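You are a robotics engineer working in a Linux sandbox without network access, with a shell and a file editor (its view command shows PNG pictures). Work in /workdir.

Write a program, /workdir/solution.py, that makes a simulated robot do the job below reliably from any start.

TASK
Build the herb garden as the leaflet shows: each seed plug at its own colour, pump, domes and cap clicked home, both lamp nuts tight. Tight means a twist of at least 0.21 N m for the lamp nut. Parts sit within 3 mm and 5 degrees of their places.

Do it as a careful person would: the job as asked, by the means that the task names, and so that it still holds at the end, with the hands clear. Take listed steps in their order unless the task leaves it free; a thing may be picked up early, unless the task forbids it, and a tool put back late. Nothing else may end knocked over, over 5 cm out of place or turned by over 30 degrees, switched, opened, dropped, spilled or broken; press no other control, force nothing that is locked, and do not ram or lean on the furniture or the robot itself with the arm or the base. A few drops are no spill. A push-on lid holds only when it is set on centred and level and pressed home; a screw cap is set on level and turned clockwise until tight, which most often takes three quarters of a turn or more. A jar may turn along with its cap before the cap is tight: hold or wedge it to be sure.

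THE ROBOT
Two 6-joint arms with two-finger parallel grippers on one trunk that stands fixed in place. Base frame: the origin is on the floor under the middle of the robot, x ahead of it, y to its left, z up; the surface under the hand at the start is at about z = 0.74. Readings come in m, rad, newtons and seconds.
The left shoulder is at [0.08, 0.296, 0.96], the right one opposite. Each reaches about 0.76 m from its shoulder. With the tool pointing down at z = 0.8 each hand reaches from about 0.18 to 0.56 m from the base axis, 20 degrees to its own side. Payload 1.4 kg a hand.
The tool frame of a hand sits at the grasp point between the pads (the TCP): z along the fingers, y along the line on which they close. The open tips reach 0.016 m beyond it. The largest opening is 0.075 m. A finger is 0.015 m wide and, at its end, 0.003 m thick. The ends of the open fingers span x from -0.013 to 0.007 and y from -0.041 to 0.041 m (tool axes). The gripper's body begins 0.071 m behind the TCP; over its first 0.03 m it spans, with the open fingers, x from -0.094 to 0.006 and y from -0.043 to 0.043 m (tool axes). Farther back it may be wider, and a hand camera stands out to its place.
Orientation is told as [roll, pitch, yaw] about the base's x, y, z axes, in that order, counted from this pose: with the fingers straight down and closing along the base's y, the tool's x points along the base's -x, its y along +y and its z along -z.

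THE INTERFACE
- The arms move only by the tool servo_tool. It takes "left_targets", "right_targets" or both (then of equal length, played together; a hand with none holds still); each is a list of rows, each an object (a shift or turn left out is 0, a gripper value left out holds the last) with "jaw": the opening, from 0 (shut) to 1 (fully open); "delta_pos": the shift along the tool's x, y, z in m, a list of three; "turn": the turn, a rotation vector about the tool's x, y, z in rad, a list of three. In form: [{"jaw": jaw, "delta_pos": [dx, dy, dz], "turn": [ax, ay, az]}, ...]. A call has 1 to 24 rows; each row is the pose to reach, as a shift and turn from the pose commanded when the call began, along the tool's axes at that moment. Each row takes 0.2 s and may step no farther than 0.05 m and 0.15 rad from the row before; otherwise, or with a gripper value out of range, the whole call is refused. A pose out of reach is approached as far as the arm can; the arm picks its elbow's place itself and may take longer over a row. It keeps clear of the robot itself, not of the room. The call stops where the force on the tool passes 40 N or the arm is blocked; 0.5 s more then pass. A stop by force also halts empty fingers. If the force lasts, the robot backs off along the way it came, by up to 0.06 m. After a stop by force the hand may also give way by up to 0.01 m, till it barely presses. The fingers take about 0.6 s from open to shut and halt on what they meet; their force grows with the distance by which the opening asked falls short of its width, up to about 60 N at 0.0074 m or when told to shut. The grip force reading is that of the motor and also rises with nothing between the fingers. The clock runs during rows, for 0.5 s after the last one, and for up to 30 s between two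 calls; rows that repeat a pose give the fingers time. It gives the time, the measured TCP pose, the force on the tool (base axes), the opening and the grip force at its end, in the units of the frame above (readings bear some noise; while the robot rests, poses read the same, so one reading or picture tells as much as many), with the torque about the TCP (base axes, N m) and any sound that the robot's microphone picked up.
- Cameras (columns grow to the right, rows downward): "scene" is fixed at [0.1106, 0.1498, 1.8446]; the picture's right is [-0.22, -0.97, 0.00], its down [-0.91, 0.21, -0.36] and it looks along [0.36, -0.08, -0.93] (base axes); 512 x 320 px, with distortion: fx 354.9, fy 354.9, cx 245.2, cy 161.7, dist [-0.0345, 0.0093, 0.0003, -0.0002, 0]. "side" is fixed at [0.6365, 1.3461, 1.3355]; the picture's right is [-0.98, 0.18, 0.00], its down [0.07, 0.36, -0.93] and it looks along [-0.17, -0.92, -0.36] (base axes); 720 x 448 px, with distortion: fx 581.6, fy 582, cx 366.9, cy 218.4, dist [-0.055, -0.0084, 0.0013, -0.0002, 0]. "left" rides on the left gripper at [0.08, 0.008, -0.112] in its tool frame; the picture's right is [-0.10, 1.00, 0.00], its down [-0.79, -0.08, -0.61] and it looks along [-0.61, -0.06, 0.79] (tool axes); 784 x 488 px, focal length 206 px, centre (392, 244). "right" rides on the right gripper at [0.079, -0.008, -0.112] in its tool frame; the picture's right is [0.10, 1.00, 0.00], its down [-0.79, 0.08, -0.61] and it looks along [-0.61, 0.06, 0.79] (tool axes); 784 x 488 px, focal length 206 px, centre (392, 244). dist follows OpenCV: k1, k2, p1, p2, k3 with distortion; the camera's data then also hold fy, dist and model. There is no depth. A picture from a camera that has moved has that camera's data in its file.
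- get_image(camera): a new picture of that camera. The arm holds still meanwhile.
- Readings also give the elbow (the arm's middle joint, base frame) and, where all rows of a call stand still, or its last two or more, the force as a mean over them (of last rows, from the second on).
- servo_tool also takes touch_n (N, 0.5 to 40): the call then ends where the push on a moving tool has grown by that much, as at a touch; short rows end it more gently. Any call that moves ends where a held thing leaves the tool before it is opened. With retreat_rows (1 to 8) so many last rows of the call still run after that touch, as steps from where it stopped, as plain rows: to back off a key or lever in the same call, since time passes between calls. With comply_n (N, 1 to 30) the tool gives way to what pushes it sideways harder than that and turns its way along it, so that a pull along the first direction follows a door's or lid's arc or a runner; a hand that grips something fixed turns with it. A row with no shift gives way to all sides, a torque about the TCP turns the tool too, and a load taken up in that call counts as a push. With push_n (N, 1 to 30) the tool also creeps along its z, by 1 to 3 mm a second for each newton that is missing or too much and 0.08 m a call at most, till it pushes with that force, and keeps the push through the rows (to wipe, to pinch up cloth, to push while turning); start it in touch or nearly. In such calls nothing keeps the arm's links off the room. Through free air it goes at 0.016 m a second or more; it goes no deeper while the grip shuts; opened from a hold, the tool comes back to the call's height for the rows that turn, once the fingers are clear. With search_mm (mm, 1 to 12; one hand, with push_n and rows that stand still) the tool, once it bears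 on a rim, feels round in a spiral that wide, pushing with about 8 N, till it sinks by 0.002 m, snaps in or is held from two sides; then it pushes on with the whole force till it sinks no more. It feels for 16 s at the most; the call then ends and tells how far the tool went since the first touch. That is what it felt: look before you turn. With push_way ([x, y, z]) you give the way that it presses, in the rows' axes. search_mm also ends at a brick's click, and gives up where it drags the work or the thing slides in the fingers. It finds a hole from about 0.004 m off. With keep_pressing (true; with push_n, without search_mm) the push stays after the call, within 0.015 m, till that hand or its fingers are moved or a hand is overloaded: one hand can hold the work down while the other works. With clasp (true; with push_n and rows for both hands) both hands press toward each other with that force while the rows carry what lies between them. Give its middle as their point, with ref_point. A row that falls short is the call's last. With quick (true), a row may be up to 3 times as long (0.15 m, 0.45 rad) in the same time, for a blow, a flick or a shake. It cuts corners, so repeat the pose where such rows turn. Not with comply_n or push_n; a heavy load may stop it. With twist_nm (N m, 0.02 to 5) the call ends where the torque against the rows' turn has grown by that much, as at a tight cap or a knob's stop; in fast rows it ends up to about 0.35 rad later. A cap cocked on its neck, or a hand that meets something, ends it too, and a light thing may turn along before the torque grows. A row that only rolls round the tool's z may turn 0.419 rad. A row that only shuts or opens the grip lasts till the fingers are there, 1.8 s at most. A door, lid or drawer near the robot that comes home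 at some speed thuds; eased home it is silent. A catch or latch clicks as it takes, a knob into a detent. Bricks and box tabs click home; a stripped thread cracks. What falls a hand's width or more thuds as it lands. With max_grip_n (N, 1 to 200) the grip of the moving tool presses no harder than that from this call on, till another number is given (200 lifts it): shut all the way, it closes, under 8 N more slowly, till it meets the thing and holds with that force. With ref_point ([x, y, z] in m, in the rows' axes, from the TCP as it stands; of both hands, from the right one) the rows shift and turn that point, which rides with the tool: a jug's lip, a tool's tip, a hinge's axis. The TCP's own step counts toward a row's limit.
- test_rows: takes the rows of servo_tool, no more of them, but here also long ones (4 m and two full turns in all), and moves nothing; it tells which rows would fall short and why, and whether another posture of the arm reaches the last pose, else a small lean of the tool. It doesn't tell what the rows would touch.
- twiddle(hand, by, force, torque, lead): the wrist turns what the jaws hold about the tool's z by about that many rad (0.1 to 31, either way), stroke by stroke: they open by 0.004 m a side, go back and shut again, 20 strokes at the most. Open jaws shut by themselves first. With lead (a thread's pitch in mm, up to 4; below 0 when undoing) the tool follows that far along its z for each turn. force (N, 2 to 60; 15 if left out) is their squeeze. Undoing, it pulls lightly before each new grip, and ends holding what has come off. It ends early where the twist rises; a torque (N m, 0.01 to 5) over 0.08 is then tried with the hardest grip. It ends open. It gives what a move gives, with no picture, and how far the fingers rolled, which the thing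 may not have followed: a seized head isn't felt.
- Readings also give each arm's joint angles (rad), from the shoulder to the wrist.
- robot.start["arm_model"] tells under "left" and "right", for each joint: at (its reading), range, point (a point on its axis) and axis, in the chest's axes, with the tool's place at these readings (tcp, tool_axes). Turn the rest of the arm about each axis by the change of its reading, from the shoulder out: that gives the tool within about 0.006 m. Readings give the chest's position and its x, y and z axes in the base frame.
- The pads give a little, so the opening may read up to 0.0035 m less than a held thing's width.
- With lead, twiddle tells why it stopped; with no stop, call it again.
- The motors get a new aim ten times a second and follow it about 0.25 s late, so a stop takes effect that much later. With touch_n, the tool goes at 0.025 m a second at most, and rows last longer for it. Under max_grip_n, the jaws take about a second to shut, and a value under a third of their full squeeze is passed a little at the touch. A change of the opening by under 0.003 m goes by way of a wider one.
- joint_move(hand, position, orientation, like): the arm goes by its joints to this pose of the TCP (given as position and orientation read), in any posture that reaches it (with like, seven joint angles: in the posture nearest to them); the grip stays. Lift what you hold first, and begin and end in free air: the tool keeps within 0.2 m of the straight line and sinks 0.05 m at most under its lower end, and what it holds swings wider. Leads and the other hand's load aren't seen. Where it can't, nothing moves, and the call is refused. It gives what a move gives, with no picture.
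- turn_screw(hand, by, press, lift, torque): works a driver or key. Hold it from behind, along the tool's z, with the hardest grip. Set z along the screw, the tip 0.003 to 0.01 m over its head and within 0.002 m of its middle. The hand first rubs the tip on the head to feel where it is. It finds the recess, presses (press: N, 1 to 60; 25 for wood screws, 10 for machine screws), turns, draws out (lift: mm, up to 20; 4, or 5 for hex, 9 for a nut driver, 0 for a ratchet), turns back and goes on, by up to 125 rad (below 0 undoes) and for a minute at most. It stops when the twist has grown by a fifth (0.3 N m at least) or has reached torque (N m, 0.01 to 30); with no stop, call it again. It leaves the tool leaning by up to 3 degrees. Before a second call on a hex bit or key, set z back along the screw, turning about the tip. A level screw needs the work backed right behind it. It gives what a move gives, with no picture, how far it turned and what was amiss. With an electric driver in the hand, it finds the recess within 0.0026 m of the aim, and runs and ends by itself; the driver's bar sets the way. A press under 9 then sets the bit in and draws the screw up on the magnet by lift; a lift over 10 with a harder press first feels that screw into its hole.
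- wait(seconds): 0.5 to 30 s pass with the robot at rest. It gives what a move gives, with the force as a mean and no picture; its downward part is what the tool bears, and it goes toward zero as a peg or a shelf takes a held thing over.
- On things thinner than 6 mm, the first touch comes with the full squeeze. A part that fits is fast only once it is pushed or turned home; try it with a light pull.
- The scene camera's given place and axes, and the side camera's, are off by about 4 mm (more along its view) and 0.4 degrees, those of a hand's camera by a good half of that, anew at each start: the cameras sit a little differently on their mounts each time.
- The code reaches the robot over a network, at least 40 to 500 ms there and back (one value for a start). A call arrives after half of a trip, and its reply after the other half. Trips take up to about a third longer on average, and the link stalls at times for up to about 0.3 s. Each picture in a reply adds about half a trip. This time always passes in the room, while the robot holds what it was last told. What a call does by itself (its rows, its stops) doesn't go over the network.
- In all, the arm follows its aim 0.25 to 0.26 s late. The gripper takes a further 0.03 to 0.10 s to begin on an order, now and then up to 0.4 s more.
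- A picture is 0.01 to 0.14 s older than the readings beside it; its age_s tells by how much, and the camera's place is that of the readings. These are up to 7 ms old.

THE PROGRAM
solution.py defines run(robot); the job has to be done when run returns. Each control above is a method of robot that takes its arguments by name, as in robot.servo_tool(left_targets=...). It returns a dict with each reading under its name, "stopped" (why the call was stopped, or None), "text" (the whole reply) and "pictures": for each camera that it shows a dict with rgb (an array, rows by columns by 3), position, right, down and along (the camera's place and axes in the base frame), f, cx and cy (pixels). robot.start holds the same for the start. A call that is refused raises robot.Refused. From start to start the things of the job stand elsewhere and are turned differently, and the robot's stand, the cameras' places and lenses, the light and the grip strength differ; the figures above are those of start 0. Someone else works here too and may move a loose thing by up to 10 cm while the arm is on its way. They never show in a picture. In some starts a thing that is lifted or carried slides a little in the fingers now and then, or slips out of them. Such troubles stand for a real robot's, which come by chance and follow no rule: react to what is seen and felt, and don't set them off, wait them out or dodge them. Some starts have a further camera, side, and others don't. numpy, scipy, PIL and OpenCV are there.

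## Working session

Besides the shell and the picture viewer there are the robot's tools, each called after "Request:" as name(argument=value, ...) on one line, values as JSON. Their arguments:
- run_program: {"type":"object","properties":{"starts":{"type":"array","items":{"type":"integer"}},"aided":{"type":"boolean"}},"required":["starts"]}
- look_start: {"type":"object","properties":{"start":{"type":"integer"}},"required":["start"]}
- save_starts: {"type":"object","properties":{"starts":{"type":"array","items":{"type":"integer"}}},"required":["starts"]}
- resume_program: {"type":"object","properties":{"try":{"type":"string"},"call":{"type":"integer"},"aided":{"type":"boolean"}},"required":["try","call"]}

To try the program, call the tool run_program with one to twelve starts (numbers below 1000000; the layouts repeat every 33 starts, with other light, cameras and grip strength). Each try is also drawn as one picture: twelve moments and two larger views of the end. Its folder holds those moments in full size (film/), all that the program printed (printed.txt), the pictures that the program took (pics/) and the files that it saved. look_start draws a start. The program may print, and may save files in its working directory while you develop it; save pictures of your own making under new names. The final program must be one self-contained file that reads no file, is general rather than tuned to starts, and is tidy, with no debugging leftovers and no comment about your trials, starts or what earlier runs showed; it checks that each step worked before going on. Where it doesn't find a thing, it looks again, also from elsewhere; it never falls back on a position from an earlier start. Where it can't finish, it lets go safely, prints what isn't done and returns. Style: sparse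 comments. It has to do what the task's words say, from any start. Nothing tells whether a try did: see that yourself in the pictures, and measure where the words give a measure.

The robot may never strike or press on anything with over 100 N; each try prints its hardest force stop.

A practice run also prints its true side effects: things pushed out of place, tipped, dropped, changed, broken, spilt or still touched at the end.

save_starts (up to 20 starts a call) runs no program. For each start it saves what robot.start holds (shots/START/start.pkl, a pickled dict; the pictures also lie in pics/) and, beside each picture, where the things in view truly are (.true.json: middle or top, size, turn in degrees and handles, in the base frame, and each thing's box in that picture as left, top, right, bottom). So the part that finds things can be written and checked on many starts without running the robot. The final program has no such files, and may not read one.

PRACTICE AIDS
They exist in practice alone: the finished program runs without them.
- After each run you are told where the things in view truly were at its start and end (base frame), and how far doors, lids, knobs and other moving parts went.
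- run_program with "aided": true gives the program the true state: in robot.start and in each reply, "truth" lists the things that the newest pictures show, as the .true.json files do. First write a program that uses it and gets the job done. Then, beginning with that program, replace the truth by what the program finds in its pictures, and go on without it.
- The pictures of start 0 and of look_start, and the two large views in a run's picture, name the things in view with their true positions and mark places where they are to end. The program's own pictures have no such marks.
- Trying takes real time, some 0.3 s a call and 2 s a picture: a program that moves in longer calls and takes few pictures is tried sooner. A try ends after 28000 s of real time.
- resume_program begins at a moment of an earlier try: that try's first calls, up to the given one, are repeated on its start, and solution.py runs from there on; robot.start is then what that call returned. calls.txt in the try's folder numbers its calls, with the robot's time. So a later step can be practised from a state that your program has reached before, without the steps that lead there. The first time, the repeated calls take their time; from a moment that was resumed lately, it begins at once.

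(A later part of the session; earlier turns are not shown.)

```bash
cd /workdir && cat src/06_calib.py src/07_world.py
```

```text
# ---------------------------------------------------------------- calibration

def calibrate_mount(views):
    """Places a camera on its hand by the gripper's outline, which all its pictures share."""
    view = copy.copy(views[-1])
    view.rgb = np.mean([v.rgb for v in views], axis=0).astype(np.uint8)
    return min(observe(view, view.posture.T, view.posture.jacobian(), hand(view.width), []).support for _ in range(2))


def balance_colours(views):
    """Scales a camera's colours so that the table's wood looks as it should."""
    table = np.array(list(itertools.product(np.linspace(0.33, 0.75, 20), np.linspace(-0.55, 0.55, 50), [TABLE])))
    seen = []
    for view in views:
        pixels = view.pixels(carry(inv(view.T), table))
        columns, rows = pixels[view.contains(pixels)].astype(int).T
        seen.extend(view.rgb[rows, columns])
    seen = np.float32(seen)
    views[0].arm.balance = np.float32(WOOD / np.median(seen[seen[:, 0] > 1.4 * seen[:, 2]], axis=0))


def features(view):
    """Rays and descriptors of spots, found on the picture as projected onto three fixed planes."""
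    sift = cv2.SIFT_create(900, contrastThreshold=0.012, enable_precise_upscale=True)
    grey = cv2.cvtColor(view.rgb, cv2.COLOR_RGB2GRAY)
    plane = np.array([[270, 0, 400], [0, 270, 400], [0, 0, 1.0]])
    rows, columns = np.indices(grey.shape)
    found = []
    for pitch in (0, 50 * DEG, 90 * DEG):
        to_camera = view.T[:3, :3].T @ ry(-pitch) @ DOWN @ inv(plane)
        H = inv(view.lens @ to_camera)
        free = ~view.hidden & (H[2, 0] * columns + H[2, 1] * rows + H[2, 2] > 0)
        image = cv2.warpPerspective(grey, H, (800, 800))
        mask = cv2.erode(cv2.warpPerspective(free.astype(np.uint8), H, (800, 800)), np.ones((9, 9), np.uint8))
        spots = list({spot.pt: spot for spot in sift.detect(image, mask) if spot.size < 12}.values())
        for spot in spots:
            spot.angle = 0
        spots, codes = sift.compute(image, spots)
        if len(spots) < 3:
            found.append(None)
            continue
        rays = unit(np.array([(*spot.pt, 1) for spot in spots]) @ to_camera.T)
        found.append((rays, np.sqrt(codes / codes.sum(1, keepdims=True))))
    return found


def matched_rays(first, second):
    pairs = [np.zeros((0, 6))]
    for a, b in zip(first, second):
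        if a and b:
            gap = 2 - 2 * a[1] @ b[1].T
            best, two = gap.argmin(1), np.partition(gap, 1, axis=1)
            good = (two[:, 0] < np.minimum(0.55 * two[:, 1], 0.12)) & (gap.argmin(0)[best] == np.arange(len(best)))
            pairs.append(np.c_[a[0][good], b[0][best[good]]])
    return np.vstack(pairs)


def calibrate(belief, views):
    """Finds the arms' errors for which the rays to matched spots meet. Returns where they meet."""
    found = [features(view) for view in views]
    pairs = [(i, j, matched_rays(found[i], found[j])) for i, j in itertools.combinations(range(len(views)), 2)]
    pairs = [pair for pair in pairs if len(pair[2]) >= 10]
    total = np.zeros(belief.size)
    for tolerance in np.r_[np.geomspace(0.06, 0.0015, 14), [0.0015] * 4]:
        poses = [view.T for view in views]
        information, pull, points = np.zeros((6 * len(views),) * 2), np.zeros(6 * len(views)), []
        for i, j, rays in pairs:
            A, B = poses[i], poses[j]
            a, b, base = rays[:, :3] @ A[:3, :3].T, rays[:, 3:] @ B[:3, :3].T, B[:3, 3] - A[:3, 3]
            across_a, across_b = cross(base, a), cross(base, b)
            scale = np.sqrt(((across_a ** 2).sum(1) + (across_b ** 2).sum(1)) / 2)[:, None]
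            miss = (across_a * b).sum(1, keepdims=True) / scale
            by_base = (cross(a, b) - miss * (cross(a, across_a) + cross(b, across_b)) / (2 * scale)) / scale
            by_twist = np.c_[by_base, cross(b, across_a) / scale + cross(B[:3, 3], by_base)]
            J, at = np.c_[-by_twist, by_twist], np.r_[6 * i:6 * i + 6, 6 * j:6 * j + 6]
            weighted = J / (0.003 * (1 + (miss / (2 * tolerance)) ** 2)) ** 2
            information[np.ix_(at, at)] += weighted.T @ J
            pull[at] -= weighted.T @ miss[:, 0]
            normal = cross(a, b)
            sure = (np.abs(miss[:, 0]) < 0.002) & (norm(normal, axis=1) > 0.2)
            points.extend((A[:3, 3] + a * ((across_b * normal).sum(1) / (normal ** 2).sum(1))[:, None])[sure])
        J = np.vstack([view.jacobian() for view in views])
        step = belief.gain(J, information)[0] @ (pull + information @ J @ total) - total
        belief.shift(step)
        total += step
    belief.update(J, information, 0 * pull)
    return np.reshape(points, (-1, 3))
# ---------------------------------------------------------------- finding things

def tint(rgb):
    total = rgb[..., 0] + rgb[..., 1] + rgb[..., 2] + 20
    return np.log(total), (rgb[..., 0] - rgb[..., 1]) / total, (rgb[..., 1] - rgb[..., 2]) / total


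def resemblance(rgb, colour):
    """1 where the colours agree and about 0 for the table's wood."""
    seen, wanted, wood = tint(rgb), tint(np.float32(colour)), tint(np.float32(WOOD))
    hue = (seen[1] - wanted[1]) ** 2 + (seen[2] - wanted[2]) ** 2
    gap = (wood[1] - wanted[1]) ** 2 + (wood[2] - wanted[2]) ** 2
    return np.exp(-hue / np.maximum(0.32 * gap, 0.006) - (seen[0] - wanted[0]) ** 2 / 0.32)


def hollows(view):
    light = tint(np.float32(view.rgb))[0]
    return np.clip(4 * (cv2.blur(light, (31, 31)) - light), 0, 1)


def glints(view):
    blue = cv2.GaussianBlur(np.log(np.float32(view.rgb[..., 2]) + 20), (0, 0), 1)
    return np.clip(2 * cv2.morphologyEx(blue, cv2.MORPH_TOPHAT, np.ones((13, 13), np.uint8)), 0, 1)


class Slices:
    """Level maps of the table, each the mean of what the views show at one height."""

    def __init__(self, views, bounds, cell, screens=()):
        self.views, self.corner, self.cell, self.screens = views, bounds[0], cell, screens
        self.size = tuple(int(n) for n in (bounds[1] - bounds[0]) / cell)

    def at(self, height, cue):
        total, count = np.zeros((2, *self.size[::-1]), np.float32)
        for view in self.views:
            C, eye = inv(view.T) @ pose((*self.corner, height)), view.T[:3, 3]
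            H = view.lens @ (C[:3, (0, 1, 3)] * (self.cell, self.cell, 1))
            warp = functools.partial(cv2.warpPerspective, M=H, dsize=self.size,
                                     flags=cv2.INTER_LINEAR | cv2.WARP_INVERSE_MAP)
            seen = warp(np.uint8(~view.hidden))
            seen &= np.add.outer(H[2, 1] * np.arange(self.size[1]), H[2, 0] * np.arange(self.size[0])) > -H[2, 2]
            for T, shape in self.screens:
                corners = carry(T, shape.corners)
                if height + 5 * MM < corners[:, 2].max() < eye[2] - 0.02:
                    stretch = (eye[2] - height) / (eye[2] - np.maximum(corners[:, 2:], height))
                    shadow = (eye[:2] + (corners[:, :2] - eye[:2]) * stretch - self.corner) / self.cell
                    cv2.fillConvexPoly(seen, cv2.convexHull(np.int32(shadow.round())), 0)
            total += seen * (warp(cue(view)) if callable(cue) else resemblance(warp(view.rgb) * view.arm.balance, cue))
            count += seen
        return total / (count + 1)

    def candidates(self, kind, rest, floor):
        """Poses at which a part's marks stand out, the likeliest first."""
        shape = SHAPES[kind]
        if kind == 'rack':
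            marks = [(0.019, hollows, [Solid(WOOD, pocket) for pocket in shape.solids[0].pockets])]
        elif kind == 'stand':
            marks = [(level, glints, shape.solids) for level in (0.157, 0.172)]
        else:
            level = LEVELS[kind] * MM if tilt_of(rest) < 0.1 else carry(rest, shape.centre)[2]
            marks = [(level, colour, [s for s in shape.solids if s.colour == colour])
                     for colour in dict.fromkeys(s.colour for s in shape.solids)]
        period = SYMMETRY.get(kind, 1) if abs(rest[2, 2]) > 0.99 else 360
        yaws = np.arange(0, period * DEG, 2 * self.cell / shape.radius)
        half = int((shape.radius + 0.015) / self.cell)
        y, x = np.mgrid[-half:half + 1, -half:half + 1] * self.cell
        scores = np.zeros((len(yaws), *self.size[::-1]), np.float32)
        for level, cue, solids in marks:
            points = carry(inv(rest), np.c_[x.ravel(), y.ravel(), np.full(x.size, level)])
            inside = Shape(*solids).distance(points).reshape(x.shape) < 0
            if inside.any():
                gap = self.cell * (cv2.distanceTransform(np.uint8(~inside), cv2.DIST_L2, 5) - 0.5)
                around = (gap > 3 * MM) & (gap < 14 * MM)
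                picture = self.at(floor + level, cue)
                kernel = np.float32(inside / inside.sum() - around / around.sum())
                for score, yaw in zip(scores, yaws):
                    turned = cv2.warpAffine(kernel, cv2.getRotationMatrix2D((half, half), -yaw / DEG, 1), kernel.shape)
                    score += cv2.filter2D(picture, -1, turned)
        best = scores.max(0)
        while best.max() > 0.1:
            row, column = np.unravel_index(best.argmax(), best.shape)
            place = self.corner + np.array([column, row]) * self.cell
            dbg2(kind, place, best.max())
            yield pose((*place, floor), rz(yaws[scores[:, row, column].argmax()])) @ rest
            cv2.circle(best, (int(column), int(row)), int(0.022 / self.cell), 0, -1)


LEVELS = {'tank': 69, 'bar': 15.8, 'deck': 4.6, 'basket': 37, 'dome': 24, 'cap': 15, 'nut': 10, 'pump': 24,
          **dict.fromkeys(HERBS, 54)}


def best_views(views, T, shape, others, number):
    def amount(view):
        return Outline(view, T, shape, view.robot() + others).weight.sum() if view.shows(T, shape) else 0
    return sorted(views, key=amount)[:-number - 1:-1]


def likeness(views, T, shape, others, solids=None):
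    """How well the views show a shape's own colours where it would be seen."""
    corners = np.vstack([s.body.corners for s in solids or shape.solids])
    points = carry(T, corners.min(0) + np.ptp(corners, axis=0) * (0.5 + 0.45 * np.tanh(DRAWS[:120, :3])))
    marks = [0]
    for view in views:
        eye, pixels = view.T[:3, 3], view.pixels(carry(inv(view.T), points))
        _, colour, owner = cast([Posed(T, shape)] + view.robot() + others, eye, unit(points - eye))
        seen = (owner == 0) & view.contains(pixels)
        marks.extend(np.nan_to_num(resemblance(view.colours(pixels[None])[0], colour)[seen], nan=0.8))
    return np.mean(marks)


class Thing(Frame):
    def __init__(self, belief, kind, T, sigma, parent=None):
        super().__init__(belief, T, sigma, parent)
        self.kind, self.shape = kind, SHAPES[kind]

    @property
    def middle(self):
        return carry(self.T, self.shape.centre)


class World:
    """The things on the table, as far as they are known."""

    def __init__(self, belief, views):
        self.belief = belief
        self.things = []
        slices = Slices(views, np.array([(0.1, -0.9), (1.1, 0.9)]), 5 * MM)
        wood = np.argwhere(cv2.medianBlur(slices.at(TABLE, WOOD), 5) > 0.6)[:, ::-1]
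        self.bounds = slices.corner + slices.cell * np.percentile(wood, (0.3, 99.7), axis=0)
        slab = box(*(self.bounds[1] - self.bounds[0]) / MM, -30, -15)
        self.backdrop = Posed(pose((*self.bounds.mean(0), TABLE)), Shape(Solid(WOOD, slab)))

    def all(self, *kinds):
        return [thing for thing in self.things if thing.kind in kinds]

    def scene(self, *without):
        return [Posed(thing.T, thing.shape) for thing in self.things if thing not in without] + [self.backdrop]

    def missing(self, kind):
        return COUNTS.get(kind, 1) - len(self.all(kind))

    def observe(self, view, thing):
        return observe(view, thing.T, thing.jacobian(), thing.shape, self.scene(thing))

    def track(self, view, thing):
        """Measures a thing in a view, and seeks it close by if it is not quite where it was."""
        match = self.observe(view, thing)
        if match.support < 0.55 and match.amount > 10:
            others, shape = self.scene(thing), thing.shape
            A = adjoint(inv(thing.T) @ pose(thing.middle))
            sigmas = [doubt((s, s, 0.5), (0.3, 0.3, min(20, 0.06 * s / shape.radius))) for s in (3, 8)]
            sigmas += [doubt(s, min(12, 0.1 * s / shape.radius)) for s in (2, 4)]
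            found = max((fit([view], thing.T, shape, A * sigma ** 2 @ A.T, others) for sigma in sigmas),
                        key=lambda found: found.support - 5 * abs((found.T - thing.T)[2, 3]))
            dbg('    sought', thing.kind, '%.2f %.2f' % (match.support, found.support), difference(thing.T, found.T) / doubt(1, 1))
            if found.support > max(0.55, match.support + 0.15):
                step = difference(thing.T, found.T)
                thing.nudge(step)
                thing.loosen(np.repeat(norm(step.reshape(2, 3), axis=1), 3))
                match = self.observe(view, thing)
        return match

    def add(self, kind, T, views):
        thing = Thing(self.belief, kind, T, doubt(2, (1, 1, 4 * (kind in SYMMETRY))))
        for view in best_views(views, T, thing.shape, self.scene(), 10 if thing.shape.radius > 0.1 else 4):
            self.observe(view, thing)
        self.things.append(thing)
        return thing

    def floor_under(self, point, *without):
        return max(TABLE, point[2] - cast(self.scene(*without), point, -EZ[None])[0][0])

    def ground(self, thing, floor):
        """Takes in that a part rests on a level floor."""
        T = levelled(thing.kind, thing.T)
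        T = raised(T, floor - carry(T, thing.shape.corners)[:, 2].min())
        thing.loosen(np.r_[0, 0, 0.5, 1 / thing.shape.levers[:2], 0] * MM)
        return thing.pin(T, doubt((FREE, FREE, 0.2), (0.05, 0.05, FREE)), pose(thing.middle))

    def judge(self, kind, T, views):
        """Refines a candidate and tells how well it explains the views."""
        shape, others = SHAPES[kind], self.scene()
        if shape.radius < 0.1:
            T = raised(T, self.floor_under(carry(T, shape.centre)) - carry(T, shape.corners)[:, 2].min())
        views = best_views(views, T, shape, others, 5)
        A = adjoint(inv(T) @ pose(carry(T, shape.centre)))
        turn = (0.3, 0.3, 0.3 / shape.radius)
        if kind not in SYMMETRY and abs(T[2, 2]) > 0.99:
            turn = 0
        for shift in (9, 3) if shape.radius > 0.1 else (3,):
            match = fit(views, T, shape, A * doubt((shift, shift, 1 if self.things else 6), turn) ** 2 @ A.T, others)
            T = match.T
        alike = likeness(views, match.T, shape, others)
        dbg2('   ', kind, match.T[:3, 3], 'support %.2f alike %.2f amount %d' % (match.support, alike, match.amount))
        return match.support * alike * match.amount / (match.amount + 3 + 2500 * shape.radius ** 2), match.T

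    def has_room(self, T, shape):
        points = carry(T, shape.centre + 0.7 * (shape.points - shape.centre))
        for thing in self.things:
            local = carry(inv(thing.T), points)
            behind = (local[:, 0] > 0) & (np.abs(local[:, 1]) < thing.shape.high[1] + 0.01)
            if (behind if thing.kind == 'leaflet' else thing.shape.distance(local) < 0).mean() > 0.15:
                return False
        return True

    def detect(self, views, kinds, tipped=False, floor=TABLE):
        """Adds the missing things of these kinds that the views show."""
        screens = [Posed(t.T, t.shape) for t in self.all('tank', 'leaflet')]
        judged = []
        for kind in filter(self.missing, kinds):
            slices = Slices(views, self.bounds, (5 if SHAPES[kind].radius > 0.14 else 2.5) * MM, screens)
            for R in TIPPED.get(kind, []) if tipped else [np.eye(3)]:
                free = (T for T in slices.candidates(kind, resting(kind, R), floor) if self.has_room(T, SHAPES[kind]))
                for T in itertools.islice(free, self.missing(kind) + (12 if kind == 'stand' else 4)):
                    judged.append((*self.judge(kind, T, views), kind))
                    if sum(score > 0.52 and k == kind for score, _, k in judged) >= self.missing(kind):
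                        break
        for score, T, kind in sorted(judged, key=lambda entry: -entry[0]):
            shape = SHAPES[kind]
            if score > (0.45 if kind == 'stand' else 0.33) and self.missing(kind) and self.has_room(T, shape):
                if kind == 'tank':
                    T = T @ pose(R=rz(np.pi * (T[0, 1] < 0)))
                    T = T @ pose(R=rz(np.pi * (likeness(views, T, shape, [], shape.solids[-1:]) < 0.2)))
                thing = self.add(kind, T, views)
                self.ground(thing, floor if shape.radius > 0.1 else self.floor_under(thing.middle, thing))
                dbg('found', kind, T[:3, 3], '%.2f' % score)

    def find_leaflet(self, views, spots):
        """The leaflet is the leaning plane that holds most of the spots high over the table."""
        shape = SHAPES['leaflet']
        spots = spots[(np.abs(spots - (0.85, 0, 0.9)) < (0.2, 0.45, 0.07)).all(1)]
        feet = [(spots @ rz(yaw)) - np.outer(spots[:, 2] - TABLE, EX * 150 / 260) for yaw in np.arange(-20, 21) * DEG]
        k = np.argmin([np.median(np.abs(f[:, 0] - np.median(f[:, 0]))) for f in feet])
        x = np.median(feet[k][:, 0])
        y = np.percentile(feet[k][np.abs(feet[k][:, 0] - x) < 0.01, 1], (1, 99)).mean()
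        T = pose(R=rz((k - 20) * DEG)) @ pose((x, y, TABLE))
        match = max((fit(views, T @ pose(EY * y), shape, np.diag(doubt((4, 10, 0), (0, 0, 1)) ** 2), self.scene())
                     for y in (-0.04, -0.02, 0, 0.02, 0.04)), key=lambda match: match.support)
        dbg('leaflet', T[:3, 3], difference(T, match.T), match.support)
        self.things.append(Thing(self.belief, 'leaflet', match.T, 0))

    def survey(self, views, spots):
        for kind in ('bar', 'deck', 'tank'):
            self.detect(views, [kind])
        if self.missing('leaflet'):
            self.find_leaflet(views, spots)
        self.detect(views, ['rack'])
        if self.missing('holder'):
            self.detect(views, ['stand'])
        for stand in self.all('stand'):
            self.things.remove(stand)
            self.things.append(Thing(self.belief, 'holder', np.eye(4), 0, stand))
            self.things.extend(Thing(self.belief, 'post', pose(at), doubt(0.4, (0.5, 0.5, 2)), stand) for at in STORED)
        for tipped in (False, True):
            self.detect(views, ['basket', 'dome', 'cap', 'nut', 'pump', *HERBS], tipped)
```

```bash
cd /workdir && cat src/08_arm.py src/09_motion.py src/10_grasps.py
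```

```text
# ---------------------------------------------------------------- arms

class Mishap(Exception):
    """A step did not go as it should."""


class Arm:
    """One arm: what it was told, what it reads and where its hand truly is."""

    FRICTION = np.array([8.5, 18, 12.5, 12.5, 13.5, 12.5]) / 1000
    STIFFNESS = np.array([80, 80, 80, 10, 10, 10])

    def __init__(self, robot, belief, side):
        self.side, self.sign = side, SIDES[side]
        self.model = ArmModel(belief, side)
        self.posture = self.held = None
        self.balance = np.ones(3, np.float32)
        self.aim = self.angles(robot.start)
        self.read(robot.start)
        picture = robot.get_image(camera=side)['pictures'][side]
        lens = pose(picture['position'], rot(rotvec(np.c_[picture['right'], picture['down'], picture['along']])))
        self.camera = Frame(belief, inv(shoulder(side) @ forward(self.aim)) @ lens, doubt((1.6, 2, 3), 0.22), self)

    def mirrored(self, q):
        """The left arm's joint angles, turned into this arm's."""
        return np.array(q) * (self.sign, 1, 1, 1, self.sign, self.sign)

    def angles(self, reply):
        """The joint readings, made finer by the tool's position, which is told with more digits."""
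        q = reply[self.side + '_joint angles']
        q = self.mirrored([-q[0], q[1], q[3], q[4], q[5] - np.pi / 2, q[6]])
        miss = reply[self.side + '_position'] - (shoulder(self.side) @ forward(q))[:3, 3]
        return q + 0.3 * np.linalg.pinv(levers(q)[:3]) @ miss

    def read(self, reply):
        q = self.angles(reply)
        self.width = reply[self.side + '_width']
        if not self.posture or (q != self.posture.q).any():
            drive = np.clip((self.aim - q) / (0.5 * self.FRICTION), -1, 1)
            drive[4] = np.clip(drive[4] - self.model.weight(q)[4] / 0.06, -1, 1)
            self.posture = Posture(self.model, q, drive, self.posture)
            self.q = q - self.model.backlash.value * drive

    @property
    def T(self):
        return self.posture.T

    def jacobian(self):
        return self.posture.jacobian()

    def levers(self, point):
        return levers(self.posture.angles, carry(inv(self.T), point))

    def predict(self, q):
        return self.model.base.T @ forward(q + self.model.error(q) + self.posture.value)

    def reach(self, T, margin=0.07):
        """Rough joint angles for a pose of the hand, or None."""
        true = inverse(inv(self.model.base.T) @ T)
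        if true is not None and joint_margin(true - self.model.offset.value) >= margin:
            return true - self.model.offset.value
        return None

    def solve(self, T):
        q = self.reach(T, 0)
        if q is None:
            raise Mishap('a pose is out of reach')
        return q + self.model.offset.value - self.model.error(q) - self.posture.value

    def line(self, T, step=0.012, turn=0.08):
        """Joint angles along the straight way to a pose."""
        start = self.T
        twist = difference(start, T)
        count = int(max(norm(twist[:3]) / step, norm(twist[3:]) / turn)) + 1
        return [self.solve(start @ small(twist * (k + 1) / count)) for k in range(count)]

    def lead(self, way):
        """Aims that run ahead of a way by as much as friction holds each joint back."""
        strain, aims = (self.aim - self.q) / self.FRICTION, []
        for before, q in zip([self.q] + way, way):
            strain = np.clip(0.4 * np.clip(strain, -1, 1) + (q - before) / 0.002, -1, 1)
            aims.append(q + strain * self.FRICTION)
        return aims

    def pushing(self, q, force, point):
        """The aim at which the arm, held at q, pushes down through a point of the room."""
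        give = -force * levers(q + self.model.offset.value, carry(inv(self.predict(q)), point))[2] / self.STIFFNESS
        return q + give + np.clip(give, -self.FRICTION, self.FRICTION) * (0, 1, 1, 0, 0, 0)


def rows_needed(start, end, shift, turn):
    for count in itertools.count(max(1, int(np.abs(end - start).max() / turn / 2))):
        poses = [forward(q) for q in np.linspace(start, end, count + 1)]
        steps = np.array([difference(a, b) for a, b in zip(poses, poses[1:])])
        if norm(steps[:, :3], axis=1).max() <= shift and norm(steps[:, 3:], axis=1).max() <= turn:
            return count


def sweep(*corners):
    """Joint angles from the first corner through the others, a row apart."""
    return [q for a, b in zip(corners, corners[1:]) for q in np.linspace(a, b, rows_needed(a, b, 0.035, 0.12) + 1)[1:]]


class Body:
    """Both arms and the calls that drive them."""

    def __init__(self, robot):
        self.robot = robot
        self.belief = Belief()
        self.arms = self.left, self.right = [Arm(robot, self.belief, side) for side in SIDES]

    def play(self, ways, width=None, **options):
        """Sends the arms through their aims, side by side, and returns the last reply."""
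        jaw = {} if width is None else {'jaw': float(np.clip(width / OPEN, 0, 1))}
        rows = [np.array([arm.aim for arm in ways])]
        for k in range(max(map(len, ways.values()))):
            aims = np.clip([way[min(k, len(way) - 1)] for way in ways.values()], JOINT_LOW - 0.03, JOINT_HIGH + 0.03)
            count = max(rows_needed(a, b, 0.049, 0.148) for a, b in zip(rows[-1], aims))
            rows.extend(np.linspace(rows[-1], aims, count + 1)[1:])
        for first in range(1, len(rows), 24):
            part = dict(zip(ways, np.swapaxes(rows[first:first + 24], 0, 1)))
            for arm, aims in part.items():
                steps = [difference(forward(arm.aim), forward(q)).round(7).tolist() for q in aims]
                options[arm.side + '_targets'] = [dict(delta_pos=step[:3], turn=step[3:], **jaw) for step in steps]
            reply = self.robot.servo_tool(**options)
            for arm, aims in part.items():
                arm.aim = arm.angles(reply) if reply['stopped'] else aims[-1]
            for arm in self.arms:
                arm.read(reply)
            dbg_reply(reply)
            if reply['stopped']:
                break
        return reply

    def picture(self, arm):
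        return View(arm, self.robot.get_image(camera=arm.side)['pictures'][arm.side])
# ---------------------------------------------------------------- moving and looking

HOME = (0.45, 0.0, 1.35, 1.45, 0, 0)
SURVEY = [(0.0, 0.12, 1.27, 1.48, 0.0, 0.0), (0.68, 0.47, 1.07, 1.46, -0.28, -0.9), (0.4, 0.7, 0.72, 1.36, -0.12, -0.9),
          (-0.15, 0.7, 0.72, 1.36, -0.22, 0.41), (-0.71, 0.72, 0.73, 1.21, 0.25, -0.4),
          (-0.61, 0.41, 1.23, 1.4, 0.1, 0.9), (0.06, 0.16, 1.54, 1.06, 0.0, 0.0)]
UP = np.array([0, -1, 0, 1, 0, 0])
ROOMY = 0.03


def clearance(balls, things, floor=TABLE):
    """The least gap between each set of balls and the things or the table."""
    points, radii = balls[..., :3].reshape(-1, 3), balls[..., 3].ravel()
    bottoms = points[:, 2] - radii
    gaps = np.minimum(bottoms - floor, ROOMY)
    for thing in things:
        T, shape = thing.T, thing.shape
        corners = carry(T, shape.corners)
        low, high = corners.min(0), corners.max(0)
        near = np.flatnonzero(bottoms < high[2] + ROOMY)
        for k in (1, 0):
            near = near[np.abs(points[near, k] - (low[k] + high[k]) / 2) < (high[k] - low[k]) / 2 + radii[near] + ROOMY]
        if len(near):
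            gaps[near] = np.minimum(gaps[near], shape.distance(carry(inv(T), points[near])) - radii[near])
    return gaps.reshape(balls.shape[:-1]).min(-1)


def arm_balls(arm, q, width):
    T, points, _ = linkage(q + arm.model.offset.value)
    balls = hand_balls(round(width, 3))
    centres = np.vstack([carry(T, balls[:, :3]), np.linspace(points[3], points[2], 7)])
    return np.c_[carry(arm.model.base.T, centres), np.r_[balls[:, 3], 0.05, [0.04] * 6]]


def shape_balls(T, shape):
    return np.c_[carry(T, shape.points), np.zeros(len(shape.points))]


class Mover(Body):
    """Moves the arms clear of the things and keeps track of these."""

    def tour(self):
        views = []
        for stops in zip(SURVEY, SURVEY[:1] + SURVEY[-2:0:-1] + SURVEY[-1:]):
            goals = {arm: arm.mirrored(q) for arm, q in zip(self.arms, stops)}
            self.play({arm: sweep(arm.aim, q) + [q] for arm, q in goals.items()})
            views.extend(self.picture(arm) for arm in self.arms)
        return views

    def survey(self):
        views = self.tour()
        for arm in self.arms:
            own = [view for view in views if view.arm is arm]
            balance_colours(own)
            calibrate_mount(own)
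        spots = calibrate(self.belief, views)
        self.world = World(self.belief, views)
        self.world.survey(views, spots)

    def obstacles(self, *without):
        return [thing for thing in self.world.things if thing not in without]

    def gaps(self, arm, way, width):
        balls = np.array([arm_balls(arm, q, width) for q in way])
        if arm.held:
            load = [shape_balls(arm.predict(q) @ arm.held.local, arm.held.shape) for q in way]
            balls = np.concatenate([balls, load], axis=1)
        travel = np.r_[0, np.cumsum(norm(np.diff(balls[..., :3], axis=0), axis=2).mean(1))]
        return clearance(balls, self.obstacles(arm.held)), travel

    def route(self, arm, goal, width):
        """The lowest way to a posture that keeps clear of everything."""
        tried = []
        for rises in sorted(itertools.product((0, 0.1, 0.22, 0.38, 0.6), repeat=2), key=sum):
            tops = np.clip([arm.q + rises[0] * UP, goal + rises[1] * UP], JOINT_LOW, JOINT_HIGH)
            way = sweep(arm.q, *tops[np.array(rises) > 0], goal)
            fine = [arm.q] + [q for a, b in zip([arm.q] + way, way) for q in ((a + b) / 2, b)]
            gaps, travel = self.gaps(arm, fine, max(width, arm.width))
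            needed = np.minimum(gaps[0] + 0.25 * travel, gaps[-1] + 0.25 * (travel[-1] - travel)) - MM
            tried.append(((gaps - np.minimum(needed, 0.025)).min(), way))
            if tried[-1][0] >= 0:
                return way
        slack, way = max(tried, key=lambda entry: entry[0])
        dbg('tight route', slack, [round(t[0] * 1000) for t in tried], (gaps * 1000).round())
        if slack < -0.015:
            raise Mishap('there is no free way for the arm')
        return way

    def follow(self, ways, width=None, **options):
        aims = {arm: arm.lead(way) for arm, way in ways.items()}
        if self.play({arm: way + way[-1:] for arm, way in aims.items()}, width, **options)['stopped']:
            raise Mishap('a move was stopped')

    def go(self, goals, width=None):
        """Moves arms to postures; an arm with no goal gets out of the way first."""
        for arm in self.arms:
            if arm not in goals and np.abs(arm.q - arm.mirrored(HOME)).max() > 0.1:
                self.follow({arm: self.route(arm, arm.mirrored(HOME), arm.width)})
        self.follow({arm: self.route(arm, q, width or 0) for arm, q in goals.items()}, width)

    def glide(self, goals, step=0.012, **options):
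        """Moves hands straight to poses."""
        self.follow({arm: arm.line(T, step) for arm, T in goals.items()}, **options)

    def jaws(self, arms, width, rows=2, **options):
        """Opens or shuts grippers on slack arms."""
        self.play({arm: [arm.q] * rows for arm in arms}, width, **options)

    def trim(self, goals, points, turning):
        """Takes out small level errors at a point of each hand with the wrist, which sticks least."""
        ways = {}
        for arm, T in goals.items():
            now, point, count = arm.T, carry(inv(arm.T), points[arm]), 2 + turning
            miss = np.r_[(carry(T, point) - carry(now, point))[:2], rotvec(T[:3, :3] @ now[:3, :3].T)[2]]
            step = np.zeros(6)
            step[3:3 + count] = np.linalg.solve(levers(arm.posture.angles, point)[[0, 1, 5][:count], 3:3 + count],
                                                miss[:count])
            way = np.sign(step) * (np.abs(step) > 0.0015)
            run_up, aim = arm.q - way * (arm.FRICTION + 0.012), arm.q + step + way * arm.FRICTION
            ways[arm] = [run_up, run_up, aim - 0.01 * way, aim, aim]
            dbg_trim(arm, step)
        if self.play(ways)['stopped']:
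            raise Mishap('a move was stopped')

    def look(self, arm, *things):
        """Takes a picture and corrects the belief by it. Tells how well each given thing showed."""
        view, world = self.picture(arm), self.world
        eye = view.T[:3, 3]
        marks = [t for t in self.obstacles(*things) if t.kind != 'leaflet' and view.shows(t.T, t.shape)]
        marks = sorted(marks, key=lambda t: norm(t.middle - eye) - t.shape.radius)[:4]
        matches = [world.observe(view, mark) for mark in marks] + [world.track(view, thing) for thing in things]
        dbg_view(self, view, things, matches, marks)
        return matches[len(marks):]
# ---------------------------------------------------------------- choosing grasps

Grip = namedtuple('Grip', 'widths tips force')
Hold = namedtuple('Hold', 'cost arm lean azimuth width G')


def all_round(width):
    return dict.fromkeys(range(0, 360, 15), width)


# A part's width (mm) at each turn of the hand about it, the height of the fingertips on it, and the squeeze.
GRIPS = {'basket': Grip(all_round(32), 41, 15), 'dome': Grip(all_round(39.8), 12, 30),
         'cap': Grip(all_round(35.6), 4.5, 40), 'nut': Grip(all_round(30.4), 3, 25),
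         'deck': Grip(all_round(26.6), 8, 50), 'pump': Grip({0: 31.7, 90: 39.7, 180: 31.7, 270: 39.7}, 11, 40),
         'post': Grip(dict.fromkeys((0, 90, 180, 270), 15.8), 122, 50), 'bar': Grip({0: 48, 180: 48}, 3, 30),
         'tank': Grip({90: 37, 270: 37}, 55, 35), **dict.fromkeys(HERBS, Grip(all_round(24), 48, 12))}
LEANS = (0, 10, 20, 30, 40, 50, 57)
STEEP_LEANS = (-45, -38, 63, 70)
SPARE = 0.014
PAD = np.array([0.5, 0, 10]) * MM


@functools.lru_cache(maxsize=None)
def grasp_pose(kind, lean, azimuth):
    """The hand's pose in a part's axes."""
    tips = max(6.1 * np.sin(lean * DEG), -4.2 * np.sin(lean * DEG)) + 6 * max(np.cos(lean * DEG), 0)
    return pose(EZ * (GRIPS[kind].tips + tips) * MM, rz(azimuth * DEG) @ ry(-lean * DEG) @ DOWN) @ pose(-PAD)


def hover_height(kind):
    return max(0.03, SHAPES[kind].high[2] - GRIPS[kind].tips * MM + 0.012)


def awkwardness(q, T, gap):
    lean = 180 - tilt_of(T) / DEG
    return (abs(lean - 10) / 15 + (q[5] / 1.2) ** 2 + 2 * abs(q[4]) + 6 * max(0, 0.75 - q[2])
            + 6 * max(0, 0.2 - joint_margin(q)) + 500 * max(0, 0.008 - gap))


def matching(kind, picks, puts):
    """The cheapest pair of holds that are one and the same grip on a part."""
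    period = SYMMETRY.get(kind, 1)
    cheapest = {(hold.arm, hold.lean, hold.azimuth % period): hold for hold in reversed(puts)}
    pairs = [(pick, cheapest.get((pick.arm, pick.lean, pick.azimuth % period))) for pick in picks]
    return min(((pick.cost + put.cost, pick, put) for pick, put in pairs if put), key=lambda p: p[0], default=None)


class Planner(Mover):
    """Decides how to hold a part, and where to set it down between two grips."""

    def rate(self, arm, poses, width, rise, things):
        """The cost of each pose of the hand; infinite where it can't come down there from above."""
        costs, usable = np.full(len(poses), np.inf), []
        for k, T in enumerate(poses):
            above = arm.reach(raised(T, rise))
            q = None if above is None else arm.reach(T)
            if q is not None:
                usable.append((k, above, arm_balls(arm, q, width)))
        if usable:
            balls = np.array([entry[2] for entry in usable])
            for (k, above, _), gap in zip(usable, clearance(balls, things, TABLE - MM)):
                if gap > 1.5 * MM:
                    costs[k] = awkwardness(above, poses[k], gap)
        return costs

    def holds(self, thing, T, leans=LEANS, arms=None, at=(0, 0, 0), rise=0, without=()):
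        """The ways to hold a part that lies at this pose, the best first."""
        kind, found = thing.kind, []
        widths, things = GRIPS[kind].widths, self.obstacles(thing, *without)
        for arm, width in itertools.product(arms or self.arms, set(widths.values())):
            grips = [(lean, azimuth, pose(at) @ grasp_pose(kind, lean, azimuth))
                     for lean in leans for azimuth in widths if widths[azimuth] == width]
            grips = [grip for grip in grips if abs(T[2] @ grip[2][:, 1]) < 0.3 and T[2] @ grip[2][:, 2] < -0.3]
            costs = self.rate(arm, [T @ G for _, _, G in grips], width * MM + SPARE, max(rise, hover_height(kind)), things)
            found += [Hold(cost + 10 * abs(T[2] @ G[:, 1]), arm, lean, azimuth, width * MM, G)
                      for cost, (lean, azimuth, G) in zip(costs, grips) if cost < np.inf]
        return sorted(found, key=lambda hold: hold.cost)

    def any_holds(self, thing, T):
        return self.holds(thing, T, LEANS + STEEP_LEANS + tuple(range(80, 315, 10) if tilt_of(T) > 0.5 else ()))

    def spots(self, thing, arms, reserved):
        """Free places for a part, the handiest first."""
        world = self.world
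        if thing.kind == 'deck':
            yield carry(world.all('tank')[0].T, EZ * SHAPES['tank'].high[2])
            return
        low, high = world.bounds
        places = np.array(list(itertools.product(*map(np.arange, low + 0.04, high - 0.04, (0.01, 0.01)), [TABLE])))
        bar = world.all('bar')[0]
        if thing.kind != 'nut' and not bar.parent:
            places = np.vstack([places, carry(bar.T, np.linspace((-0.12, 0, 0.0158), (0.12, 0, 0.0158), 25))])
        room = np.full(len(places), 1.0)
        for other in self.obstacles(thing) + reserved:
            outside = np.abs(carry(inv(other.T), places) - other.shape.centre) - (other.shape.high - other.shape.centre)
            level = np.maximum(outside, 0) * norm(other.T[:2, :3], axis=0)
            room = np.minimum(room, norm(level, axis=1) + (other is bar) * (places[:, 2] > TABLE + 0.01))
        cost = 2 * norm(places - thing.middle, axis=1) + 50 * np.maximum(0, 0.065 - room)
        for arm in arms:
            cost += 10 * np.maximum(0, np.abs(norm(places[:, :2] - shoulder(arm.side)[:2, 3], axis=1) - 0.37) - 0.07)
        cost[room < 0.032] = np.inf
        while cost.min() < np.inf:
            place = places[cost.argmin()]
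            cost[norm(places - place, axis=1) < 0.04] = np.inf
            yield place

    def plan(self, thing, puts, reserved=None):
        """The hold with which to pick a part up, and the pose in between, unless that hold is one of the puts."""
        kind, picks = thing.kind, self.any_holds(thing, thing.T)
        if not picks:
            raise Mishap(f'the {kind} cannot be gripped where it is')
        direct = matching(kind, picks, puts)
        if direct:
            return direct[1], None
        arms, options = {hold.arm for hold in picks[:1] + puts[:1]}, []
        rests = [np.eye(3)] + [thing.T[:3, :3]] * int(tilt_of(thing.T) > 0.5)
        for place in itertools.islice(self.spots(thing, arms, reserved or []), 25):
            onward = puts
            for R in rests:
                period = SYMMETRY.get(kind, 1) if R[2, 2] > 0.9 else 360
                for yaw in range(0, period, 30):
                    T = pose(place) @ resting(kind, rz(yaw * DEG) @ R)
                    there = self.any_holds(thing, T)
                    first, second = matching(kind, picks, there), matching(kind, there, onward or there)
                    if first and second:
                        options.append((first[0] + second[0] + 0.3 * len(options), first[1], T))
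                if options:
                    break
                onward = there
            if len(options) >= 3:
                break
        if not options:
            raise Mishap(f'there is no place to set the {kind} down')
        return min(options, key=lambda option: option[0])[1:]
```

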